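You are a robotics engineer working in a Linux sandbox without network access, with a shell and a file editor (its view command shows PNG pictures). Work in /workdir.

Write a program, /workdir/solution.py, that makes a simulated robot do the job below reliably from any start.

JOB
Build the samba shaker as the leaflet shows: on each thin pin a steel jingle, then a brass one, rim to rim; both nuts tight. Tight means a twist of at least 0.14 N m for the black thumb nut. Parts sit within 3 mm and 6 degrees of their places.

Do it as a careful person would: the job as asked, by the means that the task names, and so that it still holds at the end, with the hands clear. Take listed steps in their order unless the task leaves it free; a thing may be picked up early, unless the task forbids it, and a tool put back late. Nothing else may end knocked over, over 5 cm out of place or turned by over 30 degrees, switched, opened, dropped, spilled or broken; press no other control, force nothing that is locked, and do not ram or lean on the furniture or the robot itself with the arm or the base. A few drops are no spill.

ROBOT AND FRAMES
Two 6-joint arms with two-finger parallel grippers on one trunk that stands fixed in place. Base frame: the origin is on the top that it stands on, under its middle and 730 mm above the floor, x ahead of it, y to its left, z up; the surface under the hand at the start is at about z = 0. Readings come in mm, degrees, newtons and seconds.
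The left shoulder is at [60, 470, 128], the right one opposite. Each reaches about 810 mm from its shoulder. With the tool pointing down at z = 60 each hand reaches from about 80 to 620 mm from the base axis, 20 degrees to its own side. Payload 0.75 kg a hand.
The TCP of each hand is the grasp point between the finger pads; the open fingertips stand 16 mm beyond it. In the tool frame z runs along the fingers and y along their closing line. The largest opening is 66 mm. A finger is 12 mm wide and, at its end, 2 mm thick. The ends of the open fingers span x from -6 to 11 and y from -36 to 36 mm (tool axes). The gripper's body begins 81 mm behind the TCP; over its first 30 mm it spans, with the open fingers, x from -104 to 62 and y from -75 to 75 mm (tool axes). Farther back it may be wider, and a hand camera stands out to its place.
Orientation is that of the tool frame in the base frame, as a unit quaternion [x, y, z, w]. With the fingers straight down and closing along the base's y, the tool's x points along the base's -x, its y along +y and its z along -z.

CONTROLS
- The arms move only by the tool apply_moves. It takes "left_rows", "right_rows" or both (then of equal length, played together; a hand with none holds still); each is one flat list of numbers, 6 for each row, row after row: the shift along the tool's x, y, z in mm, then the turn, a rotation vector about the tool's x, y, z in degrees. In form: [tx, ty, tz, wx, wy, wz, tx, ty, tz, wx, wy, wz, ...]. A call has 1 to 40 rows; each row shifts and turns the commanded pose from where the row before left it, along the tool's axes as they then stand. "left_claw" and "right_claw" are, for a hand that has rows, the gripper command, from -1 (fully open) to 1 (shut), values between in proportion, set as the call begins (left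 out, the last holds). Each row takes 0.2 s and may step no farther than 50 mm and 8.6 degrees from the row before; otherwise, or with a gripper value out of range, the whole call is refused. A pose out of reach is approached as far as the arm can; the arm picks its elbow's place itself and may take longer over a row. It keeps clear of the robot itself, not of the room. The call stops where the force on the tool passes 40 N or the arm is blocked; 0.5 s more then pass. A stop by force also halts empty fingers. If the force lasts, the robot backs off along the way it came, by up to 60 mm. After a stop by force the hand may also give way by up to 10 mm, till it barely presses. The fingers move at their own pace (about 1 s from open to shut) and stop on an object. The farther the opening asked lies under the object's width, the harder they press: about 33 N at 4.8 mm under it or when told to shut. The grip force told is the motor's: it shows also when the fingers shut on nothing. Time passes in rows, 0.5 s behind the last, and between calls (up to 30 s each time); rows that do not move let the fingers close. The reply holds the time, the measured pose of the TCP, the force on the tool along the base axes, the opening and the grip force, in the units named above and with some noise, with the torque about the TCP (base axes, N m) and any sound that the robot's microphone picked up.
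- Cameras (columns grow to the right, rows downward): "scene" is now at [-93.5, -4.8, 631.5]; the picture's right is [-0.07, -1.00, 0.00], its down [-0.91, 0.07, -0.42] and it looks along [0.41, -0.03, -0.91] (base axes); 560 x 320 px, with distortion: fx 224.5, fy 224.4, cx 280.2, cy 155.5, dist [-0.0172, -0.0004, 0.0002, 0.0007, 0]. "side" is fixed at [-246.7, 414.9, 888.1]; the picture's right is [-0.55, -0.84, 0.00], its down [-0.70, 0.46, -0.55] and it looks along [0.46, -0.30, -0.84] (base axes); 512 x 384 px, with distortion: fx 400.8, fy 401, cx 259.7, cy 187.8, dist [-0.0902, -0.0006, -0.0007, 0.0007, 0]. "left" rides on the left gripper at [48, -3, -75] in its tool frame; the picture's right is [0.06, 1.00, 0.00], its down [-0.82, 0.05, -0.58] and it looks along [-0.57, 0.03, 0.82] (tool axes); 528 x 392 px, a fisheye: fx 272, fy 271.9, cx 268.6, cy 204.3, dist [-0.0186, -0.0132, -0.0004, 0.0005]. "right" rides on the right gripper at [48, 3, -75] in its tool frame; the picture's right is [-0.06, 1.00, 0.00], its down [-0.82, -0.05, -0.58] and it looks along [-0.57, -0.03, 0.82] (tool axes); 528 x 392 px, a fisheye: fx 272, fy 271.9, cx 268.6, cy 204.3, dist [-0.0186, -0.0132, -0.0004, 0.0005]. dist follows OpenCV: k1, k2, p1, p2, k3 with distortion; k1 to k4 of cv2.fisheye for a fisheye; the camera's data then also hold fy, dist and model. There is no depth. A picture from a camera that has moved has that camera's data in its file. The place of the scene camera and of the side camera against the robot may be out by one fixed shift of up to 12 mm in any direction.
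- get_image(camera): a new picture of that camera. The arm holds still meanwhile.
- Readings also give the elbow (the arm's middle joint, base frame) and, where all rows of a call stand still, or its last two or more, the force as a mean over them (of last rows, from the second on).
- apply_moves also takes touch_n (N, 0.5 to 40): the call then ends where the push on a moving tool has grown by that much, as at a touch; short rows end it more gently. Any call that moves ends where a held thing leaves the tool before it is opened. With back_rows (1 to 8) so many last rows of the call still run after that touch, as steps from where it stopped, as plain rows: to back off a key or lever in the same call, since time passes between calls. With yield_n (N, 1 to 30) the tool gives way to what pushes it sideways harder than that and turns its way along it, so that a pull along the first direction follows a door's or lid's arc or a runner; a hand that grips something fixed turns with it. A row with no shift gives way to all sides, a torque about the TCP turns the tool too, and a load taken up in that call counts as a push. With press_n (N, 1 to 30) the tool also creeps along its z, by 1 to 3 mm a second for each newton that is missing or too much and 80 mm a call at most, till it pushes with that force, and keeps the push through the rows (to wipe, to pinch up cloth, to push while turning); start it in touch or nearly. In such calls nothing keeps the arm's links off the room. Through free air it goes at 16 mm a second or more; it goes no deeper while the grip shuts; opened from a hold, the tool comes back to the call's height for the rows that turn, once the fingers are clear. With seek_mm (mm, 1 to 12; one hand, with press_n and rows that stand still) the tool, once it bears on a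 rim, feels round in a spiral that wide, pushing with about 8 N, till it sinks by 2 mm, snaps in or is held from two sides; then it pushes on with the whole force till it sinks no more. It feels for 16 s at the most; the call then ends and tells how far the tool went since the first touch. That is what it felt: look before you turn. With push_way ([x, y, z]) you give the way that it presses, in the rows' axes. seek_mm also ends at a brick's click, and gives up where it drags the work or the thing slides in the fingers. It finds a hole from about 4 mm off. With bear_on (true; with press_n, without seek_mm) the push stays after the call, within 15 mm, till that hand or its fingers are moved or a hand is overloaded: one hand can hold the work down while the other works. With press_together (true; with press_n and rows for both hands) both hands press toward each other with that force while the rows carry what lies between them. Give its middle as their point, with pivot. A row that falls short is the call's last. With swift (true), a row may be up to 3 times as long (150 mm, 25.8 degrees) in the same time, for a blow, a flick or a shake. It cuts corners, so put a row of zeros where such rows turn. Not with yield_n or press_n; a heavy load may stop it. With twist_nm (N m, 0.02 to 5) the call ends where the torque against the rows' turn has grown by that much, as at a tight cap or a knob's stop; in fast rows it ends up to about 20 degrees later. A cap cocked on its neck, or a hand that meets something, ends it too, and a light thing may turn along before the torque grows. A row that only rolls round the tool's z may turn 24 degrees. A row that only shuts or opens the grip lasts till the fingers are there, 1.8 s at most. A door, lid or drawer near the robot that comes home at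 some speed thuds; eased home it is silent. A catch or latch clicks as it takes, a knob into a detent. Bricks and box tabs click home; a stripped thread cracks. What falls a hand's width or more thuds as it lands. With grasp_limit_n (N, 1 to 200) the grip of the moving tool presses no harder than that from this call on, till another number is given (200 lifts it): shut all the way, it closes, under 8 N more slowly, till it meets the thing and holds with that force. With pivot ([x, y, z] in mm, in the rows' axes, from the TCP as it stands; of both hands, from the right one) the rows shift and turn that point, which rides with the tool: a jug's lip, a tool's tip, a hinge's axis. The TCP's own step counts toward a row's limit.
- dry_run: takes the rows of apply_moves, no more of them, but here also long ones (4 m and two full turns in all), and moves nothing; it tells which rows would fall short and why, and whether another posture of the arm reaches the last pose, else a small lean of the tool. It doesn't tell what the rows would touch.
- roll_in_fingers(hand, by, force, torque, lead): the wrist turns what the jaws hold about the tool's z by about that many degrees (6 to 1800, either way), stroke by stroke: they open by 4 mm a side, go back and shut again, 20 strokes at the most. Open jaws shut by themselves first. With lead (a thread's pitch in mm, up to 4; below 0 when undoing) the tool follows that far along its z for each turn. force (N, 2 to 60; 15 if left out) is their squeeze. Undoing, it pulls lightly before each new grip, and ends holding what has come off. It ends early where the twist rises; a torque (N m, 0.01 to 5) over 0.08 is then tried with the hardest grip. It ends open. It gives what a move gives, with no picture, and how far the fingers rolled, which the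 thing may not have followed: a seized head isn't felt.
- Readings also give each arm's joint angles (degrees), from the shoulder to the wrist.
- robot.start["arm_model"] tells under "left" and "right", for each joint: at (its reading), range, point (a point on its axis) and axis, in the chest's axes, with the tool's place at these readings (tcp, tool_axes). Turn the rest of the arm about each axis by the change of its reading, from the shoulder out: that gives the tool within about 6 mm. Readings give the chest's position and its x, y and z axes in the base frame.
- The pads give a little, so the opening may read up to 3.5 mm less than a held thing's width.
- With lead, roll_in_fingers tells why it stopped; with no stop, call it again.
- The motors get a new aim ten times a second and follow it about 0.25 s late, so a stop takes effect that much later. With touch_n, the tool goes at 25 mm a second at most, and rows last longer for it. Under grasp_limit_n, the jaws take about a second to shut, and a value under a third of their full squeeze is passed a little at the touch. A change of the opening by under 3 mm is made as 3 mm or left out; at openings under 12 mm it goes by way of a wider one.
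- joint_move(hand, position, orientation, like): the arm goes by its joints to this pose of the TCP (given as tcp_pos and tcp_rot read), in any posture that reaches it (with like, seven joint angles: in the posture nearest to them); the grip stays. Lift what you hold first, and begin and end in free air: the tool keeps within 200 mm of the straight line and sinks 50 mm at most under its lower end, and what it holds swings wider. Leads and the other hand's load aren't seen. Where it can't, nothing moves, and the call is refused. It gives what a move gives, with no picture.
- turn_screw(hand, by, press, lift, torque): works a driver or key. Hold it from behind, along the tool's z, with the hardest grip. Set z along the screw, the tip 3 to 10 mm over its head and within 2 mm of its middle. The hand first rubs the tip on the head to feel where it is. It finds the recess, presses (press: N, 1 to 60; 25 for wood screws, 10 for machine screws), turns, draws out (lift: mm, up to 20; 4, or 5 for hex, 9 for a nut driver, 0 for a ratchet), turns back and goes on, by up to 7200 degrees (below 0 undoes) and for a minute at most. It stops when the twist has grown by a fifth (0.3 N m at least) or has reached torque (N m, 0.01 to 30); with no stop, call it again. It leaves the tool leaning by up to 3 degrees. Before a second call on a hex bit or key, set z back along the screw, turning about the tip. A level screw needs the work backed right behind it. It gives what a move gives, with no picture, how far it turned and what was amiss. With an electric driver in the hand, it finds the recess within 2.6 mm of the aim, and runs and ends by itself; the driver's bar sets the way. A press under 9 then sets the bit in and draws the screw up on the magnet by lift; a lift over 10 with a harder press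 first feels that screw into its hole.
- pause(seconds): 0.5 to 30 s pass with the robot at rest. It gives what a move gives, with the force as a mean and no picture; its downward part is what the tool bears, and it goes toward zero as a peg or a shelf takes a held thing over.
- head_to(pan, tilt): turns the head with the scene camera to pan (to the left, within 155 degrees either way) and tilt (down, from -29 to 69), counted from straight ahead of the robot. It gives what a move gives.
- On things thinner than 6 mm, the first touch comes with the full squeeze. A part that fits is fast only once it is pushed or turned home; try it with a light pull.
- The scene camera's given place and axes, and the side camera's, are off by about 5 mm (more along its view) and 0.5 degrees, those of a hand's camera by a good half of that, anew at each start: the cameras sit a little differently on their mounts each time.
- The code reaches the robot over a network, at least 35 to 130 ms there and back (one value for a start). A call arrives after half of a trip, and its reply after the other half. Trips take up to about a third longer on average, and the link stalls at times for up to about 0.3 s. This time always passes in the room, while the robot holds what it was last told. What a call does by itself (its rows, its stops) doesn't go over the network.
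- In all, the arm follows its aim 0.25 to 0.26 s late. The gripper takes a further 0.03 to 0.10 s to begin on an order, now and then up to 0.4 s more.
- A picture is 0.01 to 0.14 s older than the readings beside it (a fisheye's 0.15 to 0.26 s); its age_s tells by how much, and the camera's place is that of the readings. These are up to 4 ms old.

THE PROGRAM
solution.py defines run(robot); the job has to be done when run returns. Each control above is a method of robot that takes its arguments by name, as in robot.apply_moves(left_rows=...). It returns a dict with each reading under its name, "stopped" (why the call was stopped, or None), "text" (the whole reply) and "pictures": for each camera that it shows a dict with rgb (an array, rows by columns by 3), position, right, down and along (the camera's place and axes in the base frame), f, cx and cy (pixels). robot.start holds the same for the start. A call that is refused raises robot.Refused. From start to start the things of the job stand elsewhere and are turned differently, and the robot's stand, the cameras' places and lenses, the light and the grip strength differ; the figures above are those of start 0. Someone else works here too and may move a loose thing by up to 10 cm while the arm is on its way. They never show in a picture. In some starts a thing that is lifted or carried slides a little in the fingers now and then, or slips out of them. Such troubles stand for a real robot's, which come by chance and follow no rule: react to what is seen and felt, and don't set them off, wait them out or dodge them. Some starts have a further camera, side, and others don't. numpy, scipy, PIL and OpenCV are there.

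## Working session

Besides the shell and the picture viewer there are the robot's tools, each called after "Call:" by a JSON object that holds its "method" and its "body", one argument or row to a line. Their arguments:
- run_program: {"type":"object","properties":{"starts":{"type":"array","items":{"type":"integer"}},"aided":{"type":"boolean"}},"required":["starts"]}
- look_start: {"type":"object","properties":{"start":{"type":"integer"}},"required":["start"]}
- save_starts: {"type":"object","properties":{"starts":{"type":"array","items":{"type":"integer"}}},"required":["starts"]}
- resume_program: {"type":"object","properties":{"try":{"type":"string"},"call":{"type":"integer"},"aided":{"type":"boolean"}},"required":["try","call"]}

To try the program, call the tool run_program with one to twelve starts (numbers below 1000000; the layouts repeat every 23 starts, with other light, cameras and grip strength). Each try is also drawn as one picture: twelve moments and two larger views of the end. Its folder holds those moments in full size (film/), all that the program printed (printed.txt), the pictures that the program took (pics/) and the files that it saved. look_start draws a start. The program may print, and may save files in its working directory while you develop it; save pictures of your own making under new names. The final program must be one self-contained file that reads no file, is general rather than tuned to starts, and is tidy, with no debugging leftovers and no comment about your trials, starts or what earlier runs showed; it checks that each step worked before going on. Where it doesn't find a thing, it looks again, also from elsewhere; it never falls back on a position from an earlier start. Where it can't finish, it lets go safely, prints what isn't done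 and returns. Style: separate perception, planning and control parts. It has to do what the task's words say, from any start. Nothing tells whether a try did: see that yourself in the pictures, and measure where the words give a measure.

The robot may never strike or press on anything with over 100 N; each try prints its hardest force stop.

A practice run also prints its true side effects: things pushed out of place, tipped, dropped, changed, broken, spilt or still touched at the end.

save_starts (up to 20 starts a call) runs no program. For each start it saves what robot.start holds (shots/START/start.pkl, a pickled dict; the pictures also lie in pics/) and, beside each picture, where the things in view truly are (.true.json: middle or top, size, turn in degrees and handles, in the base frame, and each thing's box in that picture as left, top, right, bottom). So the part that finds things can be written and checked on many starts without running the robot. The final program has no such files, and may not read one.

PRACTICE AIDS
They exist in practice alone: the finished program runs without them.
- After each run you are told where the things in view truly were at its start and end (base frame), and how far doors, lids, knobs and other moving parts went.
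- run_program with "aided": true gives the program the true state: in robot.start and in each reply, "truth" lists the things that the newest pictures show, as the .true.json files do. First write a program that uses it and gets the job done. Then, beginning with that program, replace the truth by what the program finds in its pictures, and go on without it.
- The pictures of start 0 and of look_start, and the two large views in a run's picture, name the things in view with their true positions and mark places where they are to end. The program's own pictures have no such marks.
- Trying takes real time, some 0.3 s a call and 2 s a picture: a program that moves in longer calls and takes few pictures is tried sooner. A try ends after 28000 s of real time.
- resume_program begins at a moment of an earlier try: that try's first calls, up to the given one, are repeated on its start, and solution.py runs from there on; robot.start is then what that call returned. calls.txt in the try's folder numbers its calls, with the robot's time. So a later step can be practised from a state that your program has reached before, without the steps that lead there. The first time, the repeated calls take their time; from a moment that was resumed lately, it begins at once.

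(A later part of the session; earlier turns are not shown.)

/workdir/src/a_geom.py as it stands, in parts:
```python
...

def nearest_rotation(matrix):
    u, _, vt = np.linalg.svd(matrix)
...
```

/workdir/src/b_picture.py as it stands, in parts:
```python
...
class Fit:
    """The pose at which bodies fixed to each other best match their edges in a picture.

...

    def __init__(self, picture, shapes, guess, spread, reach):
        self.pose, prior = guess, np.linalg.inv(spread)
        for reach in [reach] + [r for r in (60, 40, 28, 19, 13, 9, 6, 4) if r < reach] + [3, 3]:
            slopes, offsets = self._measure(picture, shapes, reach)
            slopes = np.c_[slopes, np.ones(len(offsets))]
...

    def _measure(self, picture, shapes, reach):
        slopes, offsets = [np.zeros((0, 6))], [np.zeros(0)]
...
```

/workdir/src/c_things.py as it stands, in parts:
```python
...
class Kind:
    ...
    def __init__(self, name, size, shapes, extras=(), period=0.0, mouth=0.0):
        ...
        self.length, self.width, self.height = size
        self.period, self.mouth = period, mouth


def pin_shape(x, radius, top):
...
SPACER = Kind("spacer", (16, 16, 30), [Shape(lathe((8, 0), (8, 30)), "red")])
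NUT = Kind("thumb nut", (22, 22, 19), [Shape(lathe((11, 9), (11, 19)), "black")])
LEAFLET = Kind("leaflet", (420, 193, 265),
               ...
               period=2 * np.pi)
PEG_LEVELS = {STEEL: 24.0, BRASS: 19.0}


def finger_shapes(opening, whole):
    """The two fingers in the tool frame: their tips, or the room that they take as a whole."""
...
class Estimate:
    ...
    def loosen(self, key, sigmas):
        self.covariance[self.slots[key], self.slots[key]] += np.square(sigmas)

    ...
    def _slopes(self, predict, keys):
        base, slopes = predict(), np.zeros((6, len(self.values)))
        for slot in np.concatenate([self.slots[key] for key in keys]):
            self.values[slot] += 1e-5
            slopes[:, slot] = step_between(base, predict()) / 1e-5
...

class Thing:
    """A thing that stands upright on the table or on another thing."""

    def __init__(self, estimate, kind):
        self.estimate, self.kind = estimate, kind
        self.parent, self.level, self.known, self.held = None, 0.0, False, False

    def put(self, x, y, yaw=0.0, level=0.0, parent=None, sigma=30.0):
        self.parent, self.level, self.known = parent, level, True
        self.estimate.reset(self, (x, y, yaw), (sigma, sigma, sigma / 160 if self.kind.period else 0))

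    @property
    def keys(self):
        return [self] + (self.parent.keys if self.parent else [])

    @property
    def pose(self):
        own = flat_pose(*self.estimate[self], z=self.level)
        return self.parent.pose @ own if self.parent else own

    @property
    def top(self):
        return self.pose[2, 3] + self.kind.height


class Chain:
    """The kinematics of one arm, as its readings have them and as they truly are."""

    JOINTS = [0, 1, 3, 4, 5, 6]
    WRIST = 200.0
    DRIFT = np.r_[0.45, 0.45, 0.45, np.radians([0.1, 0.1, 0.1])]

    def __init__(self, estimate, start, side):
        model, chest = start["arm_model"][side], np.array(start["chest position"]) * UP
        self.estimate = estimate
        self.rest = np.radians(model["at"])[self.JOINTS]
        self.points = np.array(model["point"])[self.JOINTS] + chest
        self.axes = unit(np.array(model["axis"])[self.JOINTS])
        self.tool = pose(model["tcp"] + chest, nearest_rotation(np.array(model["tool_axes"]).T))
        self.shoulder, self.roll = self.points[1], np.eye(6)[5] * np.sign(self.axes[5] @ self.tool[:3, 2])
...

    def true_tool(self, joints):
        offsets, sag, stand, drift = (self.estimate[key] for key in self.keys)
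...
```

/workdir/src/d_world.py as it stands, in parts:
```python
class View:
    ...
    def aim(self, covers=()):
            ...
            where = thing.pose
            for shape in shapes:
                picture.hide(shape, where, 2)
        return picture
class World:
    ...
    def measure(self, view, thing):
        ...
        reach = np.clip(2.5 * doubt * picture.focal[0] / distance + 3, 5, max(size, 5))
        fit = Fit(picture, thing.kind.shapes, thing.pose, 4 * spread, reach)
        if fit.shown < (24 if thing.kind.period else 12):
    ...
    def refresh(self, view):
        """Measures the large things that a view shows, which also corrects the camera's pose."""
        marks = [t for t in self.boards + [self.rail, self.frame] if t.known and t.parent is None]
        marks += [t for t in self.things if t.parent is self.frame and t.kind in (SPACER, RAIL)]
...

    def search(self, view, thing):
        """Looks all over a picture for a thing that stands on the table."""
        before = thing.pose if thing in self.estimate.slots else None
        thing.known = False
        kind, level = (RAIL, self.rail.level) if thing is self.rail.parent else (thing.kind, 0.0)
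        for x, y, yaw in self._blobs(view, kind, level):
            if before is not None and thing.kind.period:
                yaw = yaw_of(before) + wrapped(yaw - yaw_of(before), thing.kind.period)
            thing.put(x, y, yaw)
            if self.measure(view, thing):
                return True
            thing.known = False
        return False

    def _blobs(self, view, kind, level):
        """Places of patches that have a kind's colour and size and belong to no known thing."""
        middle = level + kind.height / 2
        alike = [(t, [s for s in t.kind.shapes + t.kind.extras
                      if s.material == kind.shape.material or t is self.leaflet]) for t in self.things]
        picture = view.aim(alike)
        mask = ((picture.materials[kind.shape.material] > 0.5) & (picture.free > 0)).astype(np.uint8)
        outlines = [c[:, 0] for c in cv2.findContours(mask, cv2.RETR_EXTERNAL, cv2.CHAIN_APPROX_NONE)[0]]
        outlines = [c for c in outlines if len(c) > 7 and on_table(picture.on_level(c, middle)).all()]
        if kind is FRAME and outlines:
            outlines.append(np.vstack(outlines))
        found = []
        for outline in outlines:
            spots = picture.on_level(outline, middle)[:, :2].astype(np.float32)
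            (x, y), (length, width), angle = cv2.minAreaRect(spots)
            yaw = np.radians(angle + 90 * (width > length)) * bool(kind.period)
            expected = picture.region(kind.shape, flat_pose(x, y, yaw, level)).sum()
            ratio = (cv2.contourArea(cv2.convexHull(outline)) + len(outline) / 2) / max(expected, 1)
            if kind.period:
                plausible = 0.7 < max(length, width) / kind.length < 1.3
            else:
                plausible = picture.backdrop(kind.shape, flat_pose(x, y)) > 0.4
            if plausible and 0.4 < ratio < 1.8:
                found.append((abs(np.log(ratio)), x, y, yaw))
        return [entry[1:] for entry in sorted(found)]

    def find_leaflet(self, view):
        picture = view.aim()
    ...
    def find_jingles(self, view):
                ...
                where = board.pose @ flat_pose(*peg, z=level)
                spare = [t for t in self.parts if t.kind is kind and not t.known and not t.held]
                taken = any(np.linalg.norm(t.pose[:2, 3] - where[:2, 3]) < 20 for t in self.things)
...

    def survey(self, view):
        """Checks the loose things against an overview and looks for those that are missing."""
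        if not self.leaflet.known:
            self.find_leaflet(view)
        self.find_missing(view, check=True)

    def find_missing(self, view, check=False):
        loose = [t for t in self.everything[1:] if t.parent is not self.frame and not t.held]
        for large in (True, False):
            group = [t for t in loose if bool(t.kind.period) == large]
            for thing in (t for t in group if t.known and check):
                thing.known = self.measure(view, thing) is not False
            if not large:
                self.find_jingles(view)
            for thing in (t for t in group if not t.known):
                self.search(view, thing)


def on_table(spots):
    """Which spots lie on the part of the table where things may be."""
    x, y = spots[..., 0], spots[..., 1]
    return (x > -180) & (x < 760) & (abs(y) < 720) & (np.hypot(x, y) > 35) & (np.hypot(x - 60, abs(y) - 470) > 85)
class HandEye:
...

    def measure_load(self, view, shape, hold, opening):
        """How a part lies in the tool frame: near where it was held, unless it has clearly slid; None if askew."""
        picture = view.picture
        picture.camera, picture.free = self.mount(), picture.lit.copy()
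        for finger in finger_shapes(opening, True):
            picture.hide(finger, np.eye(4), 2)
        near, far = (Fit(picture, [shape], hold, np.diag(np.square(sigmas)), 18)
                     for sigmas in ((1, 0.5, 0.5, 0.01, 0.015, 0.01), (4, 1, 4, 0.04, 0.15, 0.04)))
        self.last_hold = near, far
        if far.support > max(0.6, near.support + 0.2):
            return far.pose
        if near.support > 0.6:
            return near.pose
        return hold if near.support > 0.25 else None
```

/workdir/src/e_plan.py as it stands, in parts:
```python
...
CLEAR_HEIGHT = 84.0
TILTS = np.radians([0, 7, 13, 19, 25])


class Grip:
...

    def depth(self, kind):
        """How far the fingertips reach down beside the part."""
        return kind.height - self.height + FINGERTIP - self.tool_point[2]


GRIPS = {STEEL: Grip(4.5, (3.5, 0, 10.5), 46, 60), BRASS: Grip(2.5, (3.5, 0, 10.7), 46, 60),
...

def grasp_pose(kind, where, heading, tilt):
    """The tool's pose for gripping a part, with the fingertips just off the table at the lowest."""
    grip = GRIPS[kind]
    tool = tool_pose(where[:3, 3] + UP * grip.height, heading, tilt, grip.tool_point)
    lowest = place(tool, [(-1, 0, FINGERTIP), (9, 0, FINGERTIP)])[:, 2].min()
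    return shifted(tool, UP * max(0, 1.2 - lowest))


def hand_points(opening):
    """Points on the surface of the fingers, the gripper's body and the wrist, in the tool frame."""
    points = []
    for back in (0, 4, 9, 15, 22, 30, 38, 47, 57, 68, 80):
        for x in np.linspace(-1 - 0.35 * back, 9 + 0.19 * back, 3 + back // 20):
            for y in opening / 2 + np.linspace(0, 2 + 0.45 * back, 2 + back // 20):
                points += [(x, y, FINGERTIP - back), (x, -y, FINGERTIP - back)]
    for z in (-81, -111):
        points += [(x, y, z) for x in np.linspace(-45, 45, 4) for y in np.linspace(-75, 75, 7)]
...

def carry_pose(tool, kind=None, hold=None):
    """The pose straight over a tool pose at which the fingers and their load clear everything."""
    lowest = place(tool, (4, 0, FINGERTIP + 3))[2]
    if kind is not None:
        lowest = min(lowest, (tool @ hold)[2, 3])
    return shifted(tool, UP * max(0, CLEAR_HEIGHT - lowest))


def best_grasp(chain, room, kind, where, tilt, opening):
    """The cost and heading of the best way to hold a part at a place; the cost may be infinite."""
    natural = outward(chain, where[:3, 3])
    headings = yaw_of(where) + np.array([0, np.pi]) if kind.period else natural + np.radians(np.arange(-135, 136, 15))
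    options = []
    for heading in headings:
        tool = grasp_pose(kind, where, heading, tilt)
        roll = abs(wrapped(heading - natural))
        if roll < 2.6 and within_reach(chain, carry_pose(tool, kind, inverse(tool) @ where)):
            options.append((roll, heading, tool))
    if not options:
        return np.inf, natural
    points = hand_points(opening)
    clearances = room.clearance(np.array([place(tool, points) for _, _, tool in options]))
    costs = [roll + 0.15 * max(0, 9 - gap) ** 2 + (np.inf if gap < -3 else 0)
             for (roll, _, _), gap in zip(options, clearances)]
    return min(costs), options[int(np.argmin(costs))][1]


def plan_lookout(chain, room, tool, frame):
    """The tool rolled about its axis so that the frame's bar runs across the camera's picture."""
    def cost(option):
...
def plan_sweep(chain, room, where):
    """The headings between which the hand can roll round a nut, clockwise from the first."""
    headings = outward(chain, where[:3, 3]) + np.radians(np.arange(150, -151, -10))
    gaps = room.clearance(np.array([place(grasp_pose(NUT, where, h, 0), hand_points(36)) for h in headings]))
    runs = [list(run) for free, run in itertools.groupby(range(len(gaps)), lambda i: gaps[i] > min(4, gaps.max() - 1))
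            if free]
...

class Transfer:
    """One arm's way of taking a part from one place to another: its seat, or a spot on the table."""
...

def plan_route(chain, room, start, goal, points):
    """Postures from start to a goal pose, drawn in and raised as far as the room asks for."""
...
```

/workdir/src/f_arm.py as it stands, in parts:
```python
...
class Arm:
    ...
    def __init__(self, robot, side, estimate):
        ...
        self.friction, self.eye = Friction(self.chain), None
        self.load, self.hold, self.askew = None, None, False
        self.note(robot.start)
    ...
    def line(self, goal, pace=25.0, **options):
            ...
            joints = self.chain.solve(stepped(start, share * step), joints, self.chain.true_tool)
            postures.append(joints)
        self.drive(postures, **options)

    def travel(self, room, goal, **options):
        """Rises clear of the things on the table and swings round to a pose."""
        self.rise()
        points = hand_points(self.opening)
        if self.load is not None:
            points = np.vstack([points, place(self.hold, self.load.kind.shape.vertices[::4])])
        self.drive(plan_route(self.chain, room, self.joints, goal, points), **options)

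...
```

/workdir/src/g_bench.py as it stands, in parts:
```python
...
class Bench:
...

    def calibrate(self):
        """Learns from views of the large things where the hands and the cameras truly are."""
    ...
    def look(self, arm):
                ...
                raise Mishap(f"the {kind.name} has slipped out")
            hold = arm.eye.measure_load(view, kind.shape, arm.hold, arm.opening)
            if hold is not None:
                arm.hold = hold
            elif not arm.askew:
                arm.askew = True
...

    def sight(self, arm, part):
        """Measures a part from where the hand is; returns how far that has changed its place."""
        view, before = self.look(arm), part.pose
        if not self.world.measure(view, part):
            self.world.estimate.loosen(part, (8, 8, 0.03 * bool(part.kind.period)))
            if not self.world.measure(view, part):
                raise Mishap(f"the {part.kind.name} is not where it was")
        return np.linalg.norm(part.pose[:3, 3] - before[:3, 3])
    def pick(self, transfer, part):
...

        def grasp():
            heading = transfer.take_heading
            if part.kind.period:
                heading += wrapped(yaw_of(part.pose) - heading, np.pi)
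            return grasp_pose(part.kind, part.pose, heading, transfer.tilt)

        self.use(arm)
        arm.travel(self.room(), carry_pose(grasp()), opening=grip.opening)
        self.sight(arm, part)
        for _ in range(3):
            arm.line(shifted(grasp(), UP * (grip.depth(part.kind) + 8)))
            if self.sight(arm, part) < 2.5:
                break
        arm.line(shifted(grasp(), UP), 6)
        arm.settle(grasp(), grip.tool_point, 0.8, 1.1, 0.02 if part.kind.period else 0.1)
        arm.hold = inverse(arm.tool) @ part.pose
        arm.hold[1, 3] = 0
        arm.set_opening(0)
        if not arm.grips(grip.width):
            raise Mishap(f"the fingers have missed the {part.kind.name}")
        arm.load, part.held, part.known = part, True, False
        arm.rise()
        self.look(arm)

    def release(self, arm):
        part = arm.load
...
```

View /workdir/view/m1.png

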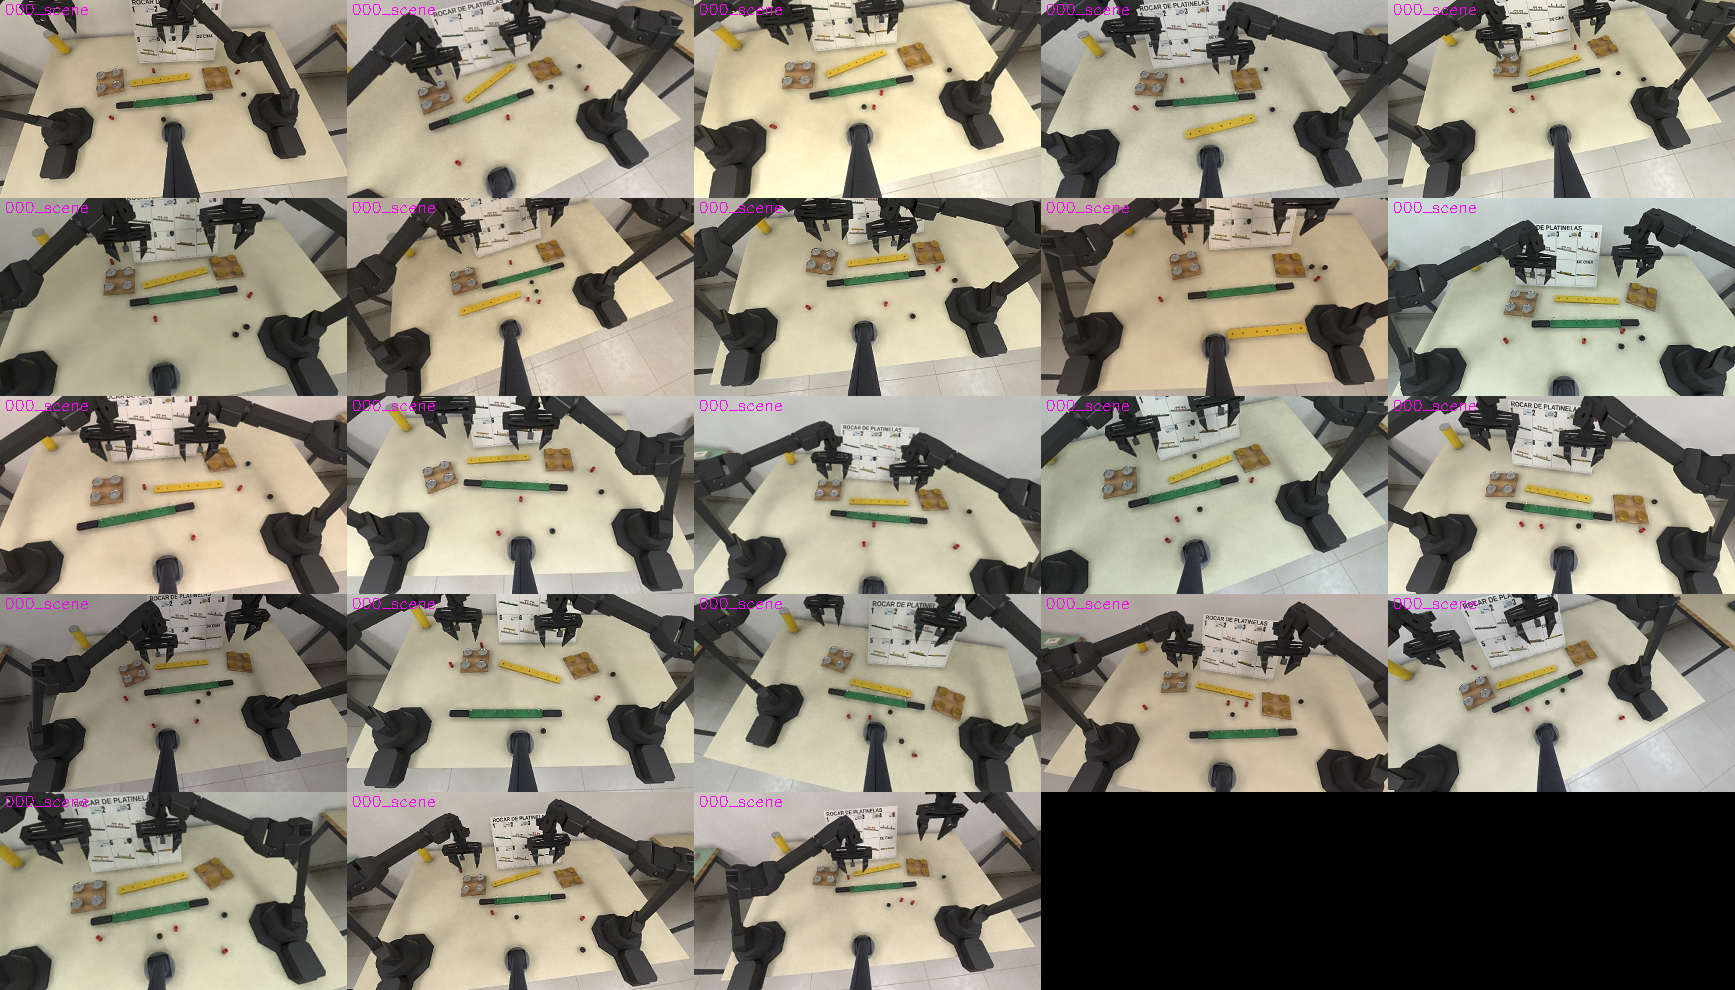

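```bash
cd /workdir && cp -r src src_bak3 && cat > /tmp/e1.py <<'E'
exec(open('dev/ed.py').read())
# ---------- geometry
sub('a','''def nearest_rotation(matrix):''','''def turn_onto(a, b):
    """The least rotation that takes one direction to another."""
    return turn(unit(np.cross(a, b)) * np.radians(angle_between(a, b)))


def leaning(bearing, lean):
    """The rotation that tips the upright by an angle toward a bearing and leaves its y axis level."""
    return turn(UP * bearing) @ turn((0, lean, 0))


def nearest_rotation(matrix):''')
# ---------- fit over several pictures
sub('b','''match their edges in a picture.''','''match their edges in some pictures.''')
sub('b','def __init__(self, picture, shapes, guess, spread, reach):','def __init__(self, pictures, shapes, guess, spread, reach):')
sub('b','self._measure(picture, shapes, reach)','self._measure(pictures, shapes, reach)')
sub('b','def _measure(self, picture, shapes, reach):','def _measure(self, pictures, shapes, reach):')
sub('b','''        for shape in shapes:
            points, normals = shape.edges''','''        for picture, shape in itertools.product(pictures, shapes):
            points, normals = shape.edges''')
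sub('d','Fit(picture, ','Fit([picture], ',0)
# ---------- things
sub('c','''NUT = Kind("thumb nut", (22, 22, 19), [Shape(lathe((11, 9), (11, 19)), "black")])''',
'''NUT = Kind("thumb nut", (22, 22, 19), [Shape(lathe((10.5, 8.5), (10.9, 19)), "black")],
           [Shape(lathe((6.3, 0), (6.3, 8.5)), "black")])''')
sub('c','''        self.period, self.mouth = period, mouth
''','''        self.period, self.mouth = period, mouth
        self.body = np.vstack([shape.vertices for shape in shapes + self.extras])
''')
sub('c','''        self.covariance[self.slots[key], self.slots[key]] += np.square(sigmas)''','''        slots = self.slots[key][:len(sigmas)]
        self.covariance[slots, slots] += np.square(sigmas)''')
sub('c','''        for slot in np.concatenate([self.slots[key] for key in keys]):
''','''        slots = np.concatenate([self.slots[key] for key in keys])
        for slot in slots[self.covariance[slots, slots] > 0]:
''')
between('c','class Thing:','class Chain:','''class Thing:
    """A thing on the table or on another thing. One that has gone astray may lie anyhow."""

    def __init__(self, estimate, kind):
        self.estimate, self.kind = estimate, kind
        self.parent, self.level, self.attitude = None, 0.0, np.eye(3)
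        self.known = self.held = self.astray = False

    def put(self, x, y, yaw=0.0, level=0.0, parent=None, sigma=30.0):
        """Notes that it stands upright at a place."""
        self.parent, self.level, self.attitude, self.known = parent, level, np.eye(3), True
        self.estimate.reset(self, (x, y, yaw, 0, 0, 0), (sigma, sigma, sigma / 160 * bool(self.kind.period), 0, 0, 0))

    def lay(self, where):
        """Notes that it lies in some pose."""
        self.parent, self.level, self.attitude, self.known = None, where[2, 3], where[:3, :3], True
        self.estimate.reset(self, (*where[:2, 3], 0, 0, 0, 0), (2, 2, 0.01 * bool(self.kind.period), 1.5, 0.03, 0.03))

    def lose(self, where):
        """Notes that it has gone astray near some pose."""
        self.lay(where)
        self.known, self.held, self.astray = False, False, True

    @property
    def keys(self):
        return [self] + (self.parent.keys if self.parent else [])

    @property
    def pose(self):
        x, y, yaw, rise, *lean = self.estimate[self]
        own = pose((x, y, self.level + rise), turn(UP * yaw) @ self.attitude @ turn((*lean, 0)))
        return self.parent.pose @ own if self.parent else own

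    @property
    def top(self):
        return place(self.pose, self.kind.shape.vertices)[:, 2].max()


''')
sub('c','''        self.rest = np.radians(model["at"])[self.JOINTS]
''','''        self.rest, self.limits = (np.radians(model[name])[self.JOINTS] for name in ("at", "range"))
''')
sub('c','''    def true_tool(self, joints):''','''    def attains(self, joints, tool, margin=0.0):
        """Whether joint angles truly give a pose and keep a margin from their limits."""
        inside = (joints > self.limits[:, 0] + margin) & (joints < self.limits[:, 1] - margin)
        return inside.all() and np.linalg.norm(step_between(self.true_tool(joints), tool)) < 1

    def true_tool(self, joints):''')
# ---------- world
between('d','    def search(self, view, thing):','    def find_leaflet','''    def search(self, view, thing):
        """Looks all over a picture for a thing that stands on the table."""
        before = thing.pose if thing in self.estimate.slots else None
        thing.known = False
        kind, level = (RAIL, self.rail.level) if thing is self.rail.parent else (thing.kind, 0.0)
        for ratio, length, spot in self._patches(view, kind, level):
            if kind.period:
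                plausible = 0.7 < length / kind.length < 1.3
            else:
                plausible = view.picture.backdrop(kind.shape, spot) > 0.4
            if plausible and 0.4 < ratio < 1.8:
                yaw = yaw_of(spot)
                if before is not None and kind.period:
                    yaw = yaw_of(before) + wrapped(yaw - yaw_of(before), thing.kind.period)
                thing.put(*spot[:2, 3], yaw)
                if self.measure(view, thing):
                    return True
                thing.known = False
        return False

    def _unexplained(self, view, kind):
        """How much each pixel has a kind's colour and belongs to no known thing."""
        material = kind.shape.material
        picture = view.aim([(t, [s for s in t.kind.shapes + t.kind.extras if s.material == material or t is self.leaflet])
                            for t in self.things])
        return picture.materials[material] * picture.free

    def _patches(self, view, kind, level=0.0):
        """Unexplained patches of a kind's colour, the best in size first: area against the kind's, length, place."""
        mask, picture, middle = self._unexplained(view, kind) > 0.5, view.picture, level + kind.height / 2
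        outlines = [c[:, 0] for c in cv2.findContours(mask.astype(np.uint8), cv2.RETR_EXTERNAL, cv2.CHAIN_APPROX_NONE)[0]]
        outlines = [c for c in outlines if len(c) > 7 and on_table(picture.on_level(c, middle)).all()]
        if kind is FRAME and outlines:
            outlines.append(np.vstack(outlines))
        found = []
        for outline in outlines:
            (x, y), (length, width), angle = cv2.minAreaRect(picture.on_level(outline, middle)[:, :2].astype(np.float32))
            spot = flat_pose(x, y, np.radians(angle + 90 * (width > length)) * bool(kind.period), level)
            area = cv2.contourArea(cv2.convexHull(outline)) + len(outline) / 2
            found.append((area / max(picture.region(kind.shape, spot).sum(), 1), max(length, width), spot))
        return sorted(found, key=lambda patch: abs(np.log(patch[0])))

    def likely_spots(self, view, part):
        """Where a picture suggests that a stray part lies, the likeliest first."""
        found = [(abs(np.log(ratio)) + np.linalg.norm((spot - part.pose)[:2, 3]) / 150, spot)
                 for ratio, _, spot in self._patches(view, part.kind) if 0.15 < ratio < 2.5]
        return [spot for _, spot in sorted(found, key=lambda entry: entry[0])[:3]]

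    def _middle(self, views, kind, spot):
        """The point near a spot at which several views agree on a patch of a kind's colour."""
        places = np.mgrid[-45:46:3, -45:46:3, 3:70:3].reshape(3, -1).T + spot[:3, 3] * (1, 1, 0)
        cloud = 0.6 * (kind.shape.vertices - kind.shape.vertices.mean(0))
        cloud = place(flat_pose(0, 0, yaw_of(spot)), cloud[::max(1, len(cloud) // 12)])
        scores = np.mean([sample(self._unexplained(view, kind), view.picture.pixels(places[:, None] + cloud)).mean(1)
                          for view in views], 0)
        return places[scores > 0.92 * scores.max()].mean(0) if scores.max() > 0.2 else None

    def identify(self, views, part, spot):
        """Finds from several close views how a stray part lies near a spot; tells whether it is there."""
        kind, lost_at, room = part.kind, part.pose, Room(self.things)
        middle = self._middle(views, kind, spot)
        if middle is None:
            return False
        attitudes = [turn(UP * yaw_of(spot))] if kind.period else ATTITUDES
        guesses = [pose(middle - attitude @ UP * kind.height / 2, attitude) for attitude in attitudes]
        part.lay(guesses[0])
        pictures = [view.aim(self._covers(part)) for view in views]
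        spread = np.diag(np.square((8, 8, 8, 0.3, 0.3, 0.1 if kind.period else 0.001)))

        def merit(fit):
            body = place(fit.pose, kind.body)
            return fit.support - 0.02 * abs(min(room.clearance(body), body[:, 2].min()))

        fits = [Fit(pictures, kind.shapes + kind.extras, guess, spread, 19) for guess in guesses]
        best = max(fits, key=merit)
        self.last_fits = [(merit(f), f) for f in fits]
        if merit(best) < 0.42 or np.mean([p.coverage(kind.shapes, best.pose) for p in pictures]) < 0.33:
            part.lose(lost_at)
            return False
        where = best.pose
        if kind is SPACER and where[2, 2] < 0:
            where = where @ pose(UP * kind.height, turn((0, np.pi, 0)))
        lean = np.radians(angle_between(where[:3, 2], UP))
        if lean < 0.12 and where[2, 3] < 3:
            part.put(*where[:2, 3], yaw_of(where), sigma=2)
        else:
            part.lay(where if kind.period else pose(where[:3, 3], leaning(np.arctan2(where[1, 2], where[0, 2]), lean)))
        return True

''')
between('d','    def survey(self, view):','def on_table','''    def survey(self, view):
        """Checks the loose things against an overview and looks for those that are missing."""
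        if not self.leaflet.known:
            self.find_leaflet(view)
        self.find_missing(view, check=True)

    def find_missing(self, view, check=False):
        loose = [t for t in self.everything[1:] if t.parent is not self.frame and not t.held and not t.astray]
        for thing in (t for t in loose if t.kind.period and (check or not t.known)):
            seen, before = thing.known and self.measure(view, thing), thing.known and thing.pose
            if not seen and not self.search(view, thing) and seen is None:
                thing.put(*before[:2, 3], yaw_of(before), sigma=5)
        small = [t for t in loose if not t.kind.period]
        for thing in (t for t in small if t.known and check):
            thing.known = self.measure(view, thing) is not False
        self.find_jingles(view)
        for thing in (t for t in small if not t.known):
            self.search(view, thing)


''')
sub('d','if t.kind is kind and not t.known and not t.held]','if t.kind is kind and not (t.known or t.held or t.astray)]')
sub('d','''        marks = [t for t in self.boards + [self.rail, self.frame] if t.known and t.parent is None]''',
'''        marks = [t for t in self.boards + [self.rail, self.frame] if t.known and t.parent is None and not t.astray]''')
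between('d','    def measure_load','','''    def measure_load(self, view, shape, hold, opening):
        """How a part lies in the tool frame, or None if askew, and whether it has clearly slid from a hold."""
        picture = view.picture
        picture.camera, picture.free = self.mount(), picture.lit.copy()
        for finger in finger_shapes(opening, True):
            picture.hide(finger, np.eye(4), 2)
        near, far = (Fit([picture], [shape], hold, np.diag(np.square(sigmas)), 18)
                     for sigmas in ((1, 0.5, 0.5, 0.01, 0.015, 0.01), (4, 1, 4, 0.04, 0.15, 0.04)))
        self.last_hold = near, far
        before, after = (picture.pixels(place(where, shape.vertices)) for where in (hold, far.pose))
        if far.support > max(0.6, near.support + 0.2) and np.linalg.norm(after - before, axis=1).mean() > 4:
            return far.pose, True
        return near.pose if near.support > 0.6 else hold if near.support > 0.25 else None, False
''')
sub('c','''PEG_LEVELS = {STEEL: 24.0, BRASS: 19.0}
''','''PEG_LEVELS = {STEEL: 24.0, BRASS: 19.0}
ATTITUDES = [leaning(bearing, np.radians(lean)) for lean, count in ((0, 1), (40, 6), (90, 8), (140, 6), (180, 1))
             for bearing in np.arange(count) * 2 * np.pi / count]
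''')
# ---------- planning
sub('e','''TILTS = np.radians([0, 7, 13, 19, 25])
''','''TILTS = np.radians([0, 7, 13, 19, 25])
ALL_TILTS = np.radians(np.arange(-180, 180, 5))
''')
between('e','def grasp_pose','def hand_points','''def grasp_pose(kind, where, heading, tilt):
    """The tool's pose for gripping a part, with the fingertips just off the table at the lowest.

    Heading and tilt count in the part's own frame."""
    grip = GRIPS[kind]
    tool = where @ tool_pose(UP * grip.height, heading, tilt, grip.tool_point)
    lowest = place(tool, [(x, y * grip.opening, FINGERTIP) for x in (-1, 9) for y in (-0.5, 0.5)])[:, 2].min()
    return shifted(tool, UP * max(0, 1.2 - lowest))


def backed_off(tool, distance):
    """The tool drawn up from a grasp as steeply as it can be without moving along its closing line."""
    return shifted(tool, unit(UP - tool[2, 1] * tool[:3, 1]) * distance)


''')
between('e','def carry_pose','def plan_lookout','''def carry_pose(tool, kind=None, hold=None):
    """The pose straight over a tool pose at which the hand and its load clear everything."""
    lowest = place(tool, np.vstack([HAND_CORNERS, (4, 0, FINGERTIP + 3)]))[:, 2].min()
    if kind is not None:
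        lowest = min(lowest, place(tool @ hold, np.vstack([kind.body, (0, 0, 0)]))[:, 2].min())
    return shifted(tool, UP * max(0, CLEAR_HEIGHT - lowest))


def best_grasp(chain, room, kind, where, tilt, opening):
    """The cost and heading of the best way to hold a part at a place; the cost may be infinite."""
    natural, options = outward(chain, where[:3, 3]), []
    for heading in np.radians(np.arange(0, 360, 180 if kind.period else 15)):
        tool = grasp_pose(kind, where, heading, tilt)
        roll = abs(wrapped(heading_of(tool) - natural))
        if roll < 2.6 and abs(tool[2, 1]) < 0.55 and place(tool, HAND_CORNERS)[:, 2].min() > 7:
            if within_reach(chain, carry_pose(tool, kind, inverse(tool) @ where)):
                options.append((roll + (angle_between(tool[:3, 2], -UP) / 18) ** 2 + 25 * tool[2, 1] ** 2, heading, tool))
    if options:
        points = hand_points(opening)
        gaps = room.clearance(np.array([place(tool, points) for _, _, tool in options]))
        costs = np.array([option[0] for option in options]) + 0.15 * np.maximum(0, 9 - gaps) ** 2
        for index in (i for i in np.argsort(costs) if gaps[i] > -3):
            _, heading, tool = options[index]
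            if all(chain.attains(chain.posture(p), p, 0.1) for p in (tool, carry_pose(tool))):
                return costs[index], heading
    return np.inf, 0.0


''')
sub('e','''def hand_points(opening):''','''HAND_CORNERS = np.array([(x, y, -81) for x in (-45, 45) for y in (-75, 75)] + [(-104, y, -81) for y in (-30, 30)]
                        + [(68, y, -68) for y in (-22, 22)] + [(x, 0, -150) for x in (-104, 68)])


def hand_points(opening):''')
sub('e','''    headings = outward(chain, where[:3, 3]) + np.radians(np.arange(150, -151, -10))
''','''    headings = outward(chain, where[:3, 3]) + np.radians(np.arange(150, -151, -10))
    where = pose(where[:3, 3])
''')
between('e','class Transfer:','def plan_route','''def plan_roles(arms, room, nut, handle):
    """Which arm turns a nut and which holds the frame by a handle, with that grasp's tilt; None if they can't."""
    options = [(best_grasp(holder.chain, room, FRAME, handle, tilt, GRIPS[FRAME].opening)[0]
                + np.linalg.norm(nut[:3, 3] - driver.chain.shoulder) / 50, driver, holder, tilt)
               for (driver, holder), tilt in itertools.product(itertools.permutations(arms), TILTS)
               if within_reach(driver.chain, carry_pose(grasp_pose(NUT, nut, 0, 0)))]
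    best = min(options, key=lambda option: option[0], default=(np.inf,))
    return best[1:] if best[0] < np.inf else None


def plan_viewpoints(chain, spot):
    """Three poses from which a hand's camera sees a spot from different sides."""
    natural = outward(chain, spot[:3, 3])
    span = np.clip(np.linalg.norm((spot[:3, 3] - chain.shoulder)[:2]), 190, 530)
    foot = flat_pose(*chain.shoulder[:2], natural)
    return [tool_pose(place(foot, (span, -30 * side, CLEAR_HEIGHT + 22)), natural + 1.3 * side) for side in (-1, 0, 1)]


class Transfer:
    """One arm's way of taking a part from one place to another: its seat, or a spot on the table."""

    def __init__(self, cost=np.inf, arm=None, tilt=0.0, take=0.0, give=0.0, spot=None):
        self.cost, self.arm, self.tilt, self.spot = cost, arm, tilt, spot
        self.take_heading, self.give_heading = take, give


def held_pose(transfer, where):
    """The tool's pose that brings the held part to a pose."""
    hold, tool = transfer.arm.hold, tool_pose(np.zeros(3), transfer.give_heading, transfer.tilt)
    rotation = turn_onto((tool @ hold)[:3, 2], UP) @ tool[:3, :3]
    if transfer.arm.load.kind.period:
        rotation = turn(UP * wrapped(-yaw_of(rotation @ hold[:3, :3]), np.pi)) @ rotation
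    return where @ pose(-rotation @ hold[:3, 3], rotation)


def plan_transfer(arms, room, kind, source, goals, tilts):
    """The cheapest way to take a part to one of some goals, which are poses with a cost of their own."""
    best, grip = Transfer(), GRIPS[kind]
    for arm, tilt in itertools.product(arms, tilts):
        taking, take = best_grasp(arm.chain, room, kind, source, tilt, grip.opening)
        for goal, cost in goals:
            cost += taking + sum(np.linalg.norm(p[:3, 3] - arm.chain.shoulder) for p in (source, goal)) / 400
            if cost < best.cost:
                giving, give = best_grasp(arm.chain, room, kind, goal, tilt, grip.width + 8)
                if cost + giving < best.cost:
                    best = Transfer(cost + giving, arm, tilt, take, give, goal)
    return best


def plan_mounting(arms, room, kind, source, target):
    """The transfer that takes a part straight to its seat."""
    transfer = plan_transfer(arms, room, kind, source, [(target, 0)], TILTS)
    transfer.spot = None
    return transfer


def free_spots(room, kind, yaw, arms, count):
    """The poses on the table that best leave room round a part and suit the arms, each with its cost."""
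    spots = np.mgrid[70:480:25, -425:426:25, 0:1].reshape(3, -1).T.astype(float)
    body = lathe((kind.width / 2, 1), (kind.width / 2, kind.height))[::4]
    body = np.vstack([body + (x, 0, 0) for x in np.linspace(-0.5, 0.5, 7) * (kind.length - kind.width)])
    gaps = room.clearance(spots[:, None] + place(flat_pose(0, 0, yaw), body))
    spans = np.max([np.linalg.norm(spots - arm.chain.shoulder * (1, 1, 0), axis=1) for arm in arms], 0)
    ranks = np.maximum(abs(spans - 380), 60) + 4 * np.maximum(0, 35 - gaps) - 0.7 * gaps
    return [(flat_pose(*spots[i, :2], yaw), 0.1 * max(0, 30 - gaps[i])) for i in np.argsort(ranks)[:count] if gaps[i] > 10]


def plan_relay(arms, room, kind, source, target):
    """The transfer that stands a part upright on a spot of the table from which it can be mounted."""
    spots = [entry for users in [arms] + [[arm] for arm in arms]
             for entry in free_spots(room, kind, yaw_of(target), users, 3 * len(users))]
    goals = [(spot, cost + plan_mounting(arms, room, kind, spot, target).cost) for spot, cost in spots]
    return plan_transfer(arms, room, kind, source, goals, TILTS if source[2, 2] > 0.99 else ALL_TILTS)


def plan_tipping(arms, room, kind, source, _):
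    """The transfer that lays a fallen part on its side, with room to right it; a jingle tips over by itself."""
    lean, height = (np.radians(65), 45) if kind in PEG_LEVELS else (np.pi / 2, kind.width / 2)
    goals = [(pose(spot[:3, 3] + UP * height, leaning(outward(arm.chain, spot[:3, 3]) + bearing, lean)), cost)
             for arm in arms for spot, cost in free_spots(room, kind, 0, [arm], 3) for bearing in (-1.3, 1.3)]
    return plan_transfer(arms, room, kind, source, goals, ALL_TILTS) if source[2, 2] < 0.7 else Transfer()


def plan_set_down(transfer, room):
    """How to put a held part down where it can be gripped anew."""
    arm, kind, best = transfer.arm, transfer.arm.load.kind, Transfer()
    for spot, cost in free_spots(room, kind, yaw_of(arm.load_pose), [arm], 20):
        giving, heading = best_grasp(arm.chain, room, kind, spot, transfer.tilt, GRIPS[kind].opening)
        cost += giving + np.linalg.norm((spot - arm.tool)[:2, 3]) / 200
        if cost < best.cost:
            best = Transfer(cost, arm, transfer.tilt, give=heading, spot=spot)
    return best


''')
E
python3 /tmp/e1.py && grep -n "yaw_of(rotation\|def plan_route" src/e_plan.py
```

```text
192:        rotation = turn(UP * wrapped(-yaw_of(rotation @ hold[:3, :3]), np.pi)) @ rotation
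255:def plan_route(chain, room, start, goal, points):
```

```bash
cd /workdir && cat > /tmp/e2.py <<'E'
exec(open('dev/ed.py').read())
sub('c','''        self.points = np.array(model["point"])''','''        self.limits[4, 0] = self.LEAST_BEND
        self.points = np.array(model["point"])''')
sub('c','''    WRIST = 200.0
''','''    WRIST, LEAST_BEND = 200.0, 0.15
''')
sub('f','''        self.load, self.hold, self.askew = None, None, False''','''        self.load, self.hold, self.first_hold, self.askew = None, None, None, False''')
sub('f','''            postures.append(joints)
        self.drive(postures, **options)
''','''            postures.append(joints)
        self.follow(postures, goal, **options)

    def follow(self, postures, goal, **options):
        if not self.chain.attains(postures[-1], goal):
            raise Mishap(f"the {self.side} arm doesn't reach that far")
        self.drive(postures, **options)
''')
sub('f','self.drive(plan_route(self.chain, room, self.joints, goal, points), **options)','self.follow(plan_route(self.chain, room, self.joints, goal, points), goal, **options)')
sub('g','''    def calibrate(self):''','''    def examine(self, part, spot):
        """Looks closely at a spot and tells whether a stray part is there."""
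        arm = min(self.arms, key=lambda a: np.linalg.norm(spot[:3, 3] - a.chain.shoulder))
        self.use(arm)
        views = []
        for viewpoint in plan_viewpoints(arm.chain, spot):
            arm.travel(self.room(), viewpoint, opening=66)
            views.append(self.look(arm))
        return self.world.identify(views, part, spot)

    def track_down(self, part):
        """Looks for a part that may lie anywhere and anyhow, first where it is likely, then from elsewhere."""
        tried = []
        for view in itertools.chain([self.overview()], self.other_views()):
            for spot in self.world.likely_spots(view, part) + [part.pose]:
                if all(np.linalg.norm((spot - other)[:2, 3]) > 25 for other in tried):
                    tried.append(spot)
                    if self.examine(part, spot):
                        return

    def calibrate(self):''')
sub('g','''            hold = arm.eye.measure_load(view, kind.shape, arm.hold, arm.opening)
            if hold is not None:
                arm.hold = hold
''','''            hold, slid = arm.eye.measure_load(view, kind.shape, arm.first_hold, arm.opening)
            if hold is not None:
                arm.hold, arm.first_hold = hold, hold if slid else arm.first_hold
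''')
sub('g','''            if not self.world.measure(view, part):
                raise Mishap(f"the {part.kind.name} is not where it was")''','''            if not self.world.measure(view, part):
                if part.astray or not part.kind.period:
                    part.lose(before)
                raise Mishap(f"the {part.kind.name} is not where it was")''')
between('g','        def grasp():\n            heading = transfer','    def release','''        def grasp():
            return grasp_pose(part.kind, part.pose, transfer.take_heading, transfer.tilt)

        self.use(arm)
        arm.travel(self.room(), carry_pose(grasp()), opening=grip.opening)
        self.sight(arm, part)
        for _ in range(3):
            arm.line(backed_off(grasp(), part.top - place(grasp(), (4, 0, FINGERTIP))[2] + 8))
            if self.sight(arm, part) < 2.5:
                break
        arm.line(backed_off(grasp(), 1), 6)
        arm.settle(grasp(), grip.tool_point, 0.8, 1.1, 0.02 if part.kind.period else 0.1)
        hold = inverse(arm.tool) @ part.pose
        hold[1, 3] -= place(hold, UP * grip.height)[1]
        arm.set_opening(0)
        if not arm.grips(grip.width):
            part.lose(part.pose)
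            raise Mishap(f"the fingers have missed the {part.kind.name}")
        arm.load, arm.hold, arm.first_hold, part.held, part.known = part, hold, hold, True, False
        arm.rise()
        self.look(arm)

''')
sub('e','''
    def depth(self, kind):
        """How far the fingertips reach down beside the part."""
        return kind.height - self.height + FINGERTIP - self.tool_point[2]
''','')
between('g','    def release','    def recover','''    def release(self, arm):
        """Lets go of a part, which counts as astray until it has been seen."""
        part, where = arm.load, arm.load_pose
        arm.set_opening(GRIPS[part.kind].width + 8)
        arm.load, arm.askew = None, False
        part.lose(where)
        return part

    def put_down(self, transfer):
        """Lowers a held part onto a spot on the table until it bears, and lets go."""
        arm = transfer.arm
        self.use(arm)
        arm.travel(self.room(), carry_pose(held_pose(transfer, transfer.spot), arm.load.kind, arm.hold))
        self.look(arm)
        goal = held_pose(transfer, transfer.spot)
        arm.poise(goal, 26 if arm.askew else 8)
        arm.dip(goal, arm.hold[:3, 3], 1)
        self.release(arm)
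        arm.rise()

''')
sub('g','''                arm.load.held, arm.load, arm.askew = False, None, False
''','''                self.release(arm)
''')
sub('g','''                part = bench.release(arm)
                part.put(self.seat.along, 0, level=self.seat.level, parent=self.frame, sigma=0.6)
                return part
''','''                return bench.release(arm)
''')
sub('g','''        if self.gap < self.seat.near_enough + 2:
            self.bench.look(self.arm)
        return abs(self.gap) < self.seat.near_enough
''','''        if self.gap < self.seat.near_enough + 2:
            self.bench.look(self.arm)
        return self.gap < self.seat.near_enough
''')
between('g','    def __init__(self, bench, seat):\n        self.bench, self.seat, self.nut','    def reach_nut','''    def __init__(self, bench, seat):
        self.bench, self.seat, self.nut = bench, seat, seat.part
        self.world, self.frame = bench.world, bench.world.frame
        self.arm = self.holder = None

    def handle(self, end):
        """The handle at the nut's end of the frame (1) or at the far one (-1)."""
        return self.frame.pose @ flat_pose(end * np.sign(self.seat.along) * HANDLE_MIDDLE, 0)

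    def hold_frame(self, arm, end, tilt):
        grip, bench = GRIPS[FRAME], self.bench
        heading = best_grasp(arm.chain, bench.room(), FRAME, self.handle(end), tilt, grip.opening)[1]

        def grasp():
            return grasp_pose(FRAME, self.handle(end), heading, tilt)

        bench.use(arm)
        arm.travel(bench.room(), carry_pose(grasp()), opening=grip.opening)
        bench.check_frame(arm)
        arm.line(shifted(grasp(), UP * 30))
        if bench.look(arm).found[self.frame] is False:
            arm.rise()
            bench.check_frame(arm)
            arm.line(shifted(grasp(), UP * 30))
        arm.line(shifted(grasp(), UP * 3), 10)
        arm.settle(grasp(), grip.tool_point, 0.8, 2.5)
        arm.set_opening(0)
        if not arm.grips(grip.width):
            raise Mishap("the fingers have missed the handle")
        self.world.estimate.loosen(self.frame, (1, 1, 0.006))

    def let_go(self, arm):
        arm.set_opening(GRIPS[FRAME].opening)
        arm.rise()
        self.world.estimate.loosen(self.frame, (1, 1, 0.006))

    def pull_closer(self):
        """Draws the frame lengthwise toward the arm that is to turn the nut."""
        arm = min(self.bench.arms, key=lambda a: np.linalg.norm(self.handle(1)[:3, 3] - a.chain.shoulder)
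                  - np.linalg.norm(self.handle(-1)[:3, 3] - a.chain.shoulder))
        shift = unit((self.handle(1) - self.handle(-1))[:3, 3]) * 40
        self.hold_frame(arm, 1, TILTS[-2])
        arm.line(shifted(arm.tool, shift), 4, free=False)
        self.frame.put(*(self.frame.pose[:3, 3] + shift)[:2], yaw_of(self.frame.pose), sigma=8)
        self.let_go(arm)
        self.bench.overview()

    def grasp(self, heading):
        return grasp_pose(NUT, pose(self.nut.pose[:3, 3]), heading, 0)

''')
sub('g','''        self.hold_frame()
        first''','''        roles = plan_roles(self.bench.arms, self.bench.room(), self.nut.pose, self.handle(-1))
        if roles is None:
            self.pull_closer()
            return False
        self.arm, self.holder, tilt = roles
        self.hold_frame(self.holder, -1, tilt)
        first''')
sub('g','''        self.holder.set_opening(GRIPS[FRAME].opening)
        self.holder.rise()
        self.world.estimate.loosen(self.frame, (1, 1, 0.006))
''','''        self.let_go(self.holder)
''')
sub('g','''    def check_frame(self):
        if not self.world.shows_frame(self.bench.look(self.arm)):
            raise Mishap("the frame is not where it was")

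''','')
sub('g','self.check_frame()','self.bench.check_frame(self.arm)',0)
sub('g','''    def sight(self, arm, part):''','''    def check_frame(self, arm):
        view = self.look(arm)
        if not self.world.shows_frame(view):
            raise Mishap("the frame is not where it was")
        return view

    def sight(self, arm, part):''')
sub('g','''        view = bench.look(arm)
        if not (self.world.shows_frame(view) and self.world.inspect(view, self.nut) is not None):
            raise Mishap("the nut is not seen on its stud")
''','''        if self.world.inspect(bench.check_frame(arm), self.nut) is None:
            self.nut.lose(self.nut.pose)
            raise Mishap("the nut is not seen on its stud")
''')
sub('g','''

class Mounter:''','''
    def withdraw(self):
        """Puts down or lets go of what the hands hold, and parks them."""
        for arm in self.arms:
            if arm.load is not None:
                self.put_down(plan_set_down(arm, self.room()))
        self.recover()


class Mounter:''')
between('e','def plan_set_down','def plan_route','''def plan_set_down(arm, room):
    """How to put a held part down upright where it can be gripped anew, or else just as it is held."""
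    kind, hold = arm.load.kind, arm.hold
    tilt = np.arctan2(-(hold[0, 2]), -hold[2, 2])
    best = Transfer(np.inf, arm, tilt, spot=None)
    for spot, cost in free_spots(room, kind, yaw_of(arm.load_pose), [arm], 20):
        giving, heading = best_grasp(arm.chain, room, kind, spot, tilt, GRIPS[kind].opening)
        cost += giving + np.linalg.norm((spot - arm.tool)[:2, 3]) / 200
        if cost < best.cost:
            best = Transfer(cost, arm, tilt, give=heading, spot=spot)
    return best


''')
between('h','class Seat:','','''class Seat:
    """A part's place on the frame."""

    def __init__(self, frame, kind, along, level):
        self.frame, self.kind, self.along, self.level = frame, kind, along, level
        self.pin_top = STUD_TOP if along in STUDS or kind is RAIL else PIN_TOP
        self.near_enough = {NUT: 1.8, RAIL: 4.5}.get(kind, 6.5)
        self.part, self.tight = None, kind is not NUT

    def __str__(self):
        return f"{self.kind.name} at {self.along:+.0f} mm along the frame"

    @property
    def pose(self):
        return self.frame.pose @ flat_pose(self.along, 0, z=self.level)

    @property
    def filled(self):
        return self.part is not None and self.part.parent is self.frame

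    @property
    def done(self):
        return self.filled and self.tight

    def fits(self, part):
        """Whether a part that was found by itself lies in this seat."""
        shift = (part.pose - self.pose)[:3, 3]
        return np.hypot(*shift[:2]) < 3.5 and -7 < shift[2] < 3 and angle_between(part.pose[:3, 2], UP) < 12

    def take(self, part):
        part.put(self.along, 0, level=self.level, parent=self.frame, sigma=0.6)
        self.part, part.astray = part, False


class Job:
    """The leaflet's steps in their order, each tried again after a mishap."""

    ATTEMPTS = 14

    def __init__(self, robot):
        self.bench = Bench(robot)
        self.world = self.bench.world
        steps = ((STEEL, THIN_PINS, BAR_TOP), (BRASS, THIN_PINS, BAR_TOP + STEEL.height),
                 (SPACER, (0.0,) + STUDS, BAR_TOP), (RAIL, (0.0,), RAIL_TOP - RAIL.height), (NUT, STUDS, THREAD_START))
        self.seats = [Seat(self.world.frame, kind, x, level) for kind, places, level in steps for x in places]
        self.transfer = None

    def spare(self, kind):
        return [t for t in self.world.things if t.kind is kind and t.parent is not self.world.frame]

    def gather(self, kind):
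        """Makes sure that the whereabouts of the stray parts of a kind, and of one part at least, are known."""
        for part in self.world.parts:
            if part.kind is kind and part.astray and not part.known:
                self.bench.track_down(part)
        if not self.bench.find(lambda: self.spare(kind)):
            part = next(t for t in self.world.parts if t.kind is kind and not t.known)
            part.lose(part.pose if part in self.world.estimate.slots else self.world.frame.pose)
            raise Mishap(f"no {kind.name} is to be seen")

    def plan(self, seat):
        """The cheapest way to bring a part to a seat, or else a step nearer to it; stray parts go first."""
        spare = self.spare(seat.kind)
        for parts in ([t for t in spare if t.astray], [t for t in spare if not t.astray]):
            for planner in (plan_mounting, plan_relay, plan_tipping) * bool(parts):
                plans = [(planner(self.bench.arms, self.bench.room(t), t.kind, t.pose, seat.pose), t) for t in parts]
                transfer, part = min(plans, key=lambda entry: entry[0].cost)
                if transfer.cost < np.inf:
                    return transfer, part
        raise Unfinished(f"no {seat.kind.name} can be brought to its place")

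    def advance(self, seat):
        """Does the next thing that a seat needs."""
        bench, world = self.bench, self.world
        if not bench.find(lambda: world.frame.known):
            raise Unfinished("the frame is nowhere to be seen")
        if seat.filled:
            seat.tight = NutDriver(bench, seat).tighten()
            return
        if self.transfer is None or self.transfer.arm.load is None:
            self.gather(seat.kind)
            for part in filter(seat.fits, self.spare(seat.kind)):
                seat.take(part)
                return
            self.transfer, part = self.plan(seat)
            bench.pick(self.transfer, part)
        elif self.transfer.arm.askew and self.transfer.spot is None:
            self.transfer = plan_set_down(self.transfer.arm, bench.room())
        if self.transfer.spot is not None:
            bench.put_down(self.transfer)
            return
        mounter = (RailMounter if seat.kind is RAIL else Mounter)(bench, self.transfer, seat)
        seat.take(mounter.mount())
        if not mounter.sits_well(seat.part):
            seat.part.lose(seat.pose)

    def fill(self, seat):
        troubled = False
        for _ in range(self.ATTEMPTS):
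            try:
                if troubled:
                    self.bench.recover()
                troubled = False
                self.advance(seat)
            except Mishap as mishap:
                print(f"Trying again: {mishap}")
                troubled = True
            if seat.done and not troubled:
                return
        raise Unfinished(f"the {seat} could not be fitted")

    def assemble(self):
        for seat in self.seats:
            if not seat.done:
                self.fill(seat)

    def build(self):
        try:
            self.bench.calibrate()
            self.assemble()
        except (Mishap, Unfinished) as trouble:
            print(f"Giving up: {trouble}")
        try:
            self.bench.withdraw()
        except Mishap as mishap:
            print(f"The hands could not be withdrawn: {mishap}")
        for seat in (s for s in self.seats if not s.done):
            print(f"Not done: the {seat}")


def run(robot):
    Job(robot).build()
''')
E
python3 /tmp/e2.py && dev/build.sh
```

```text
2022 solution.py
```

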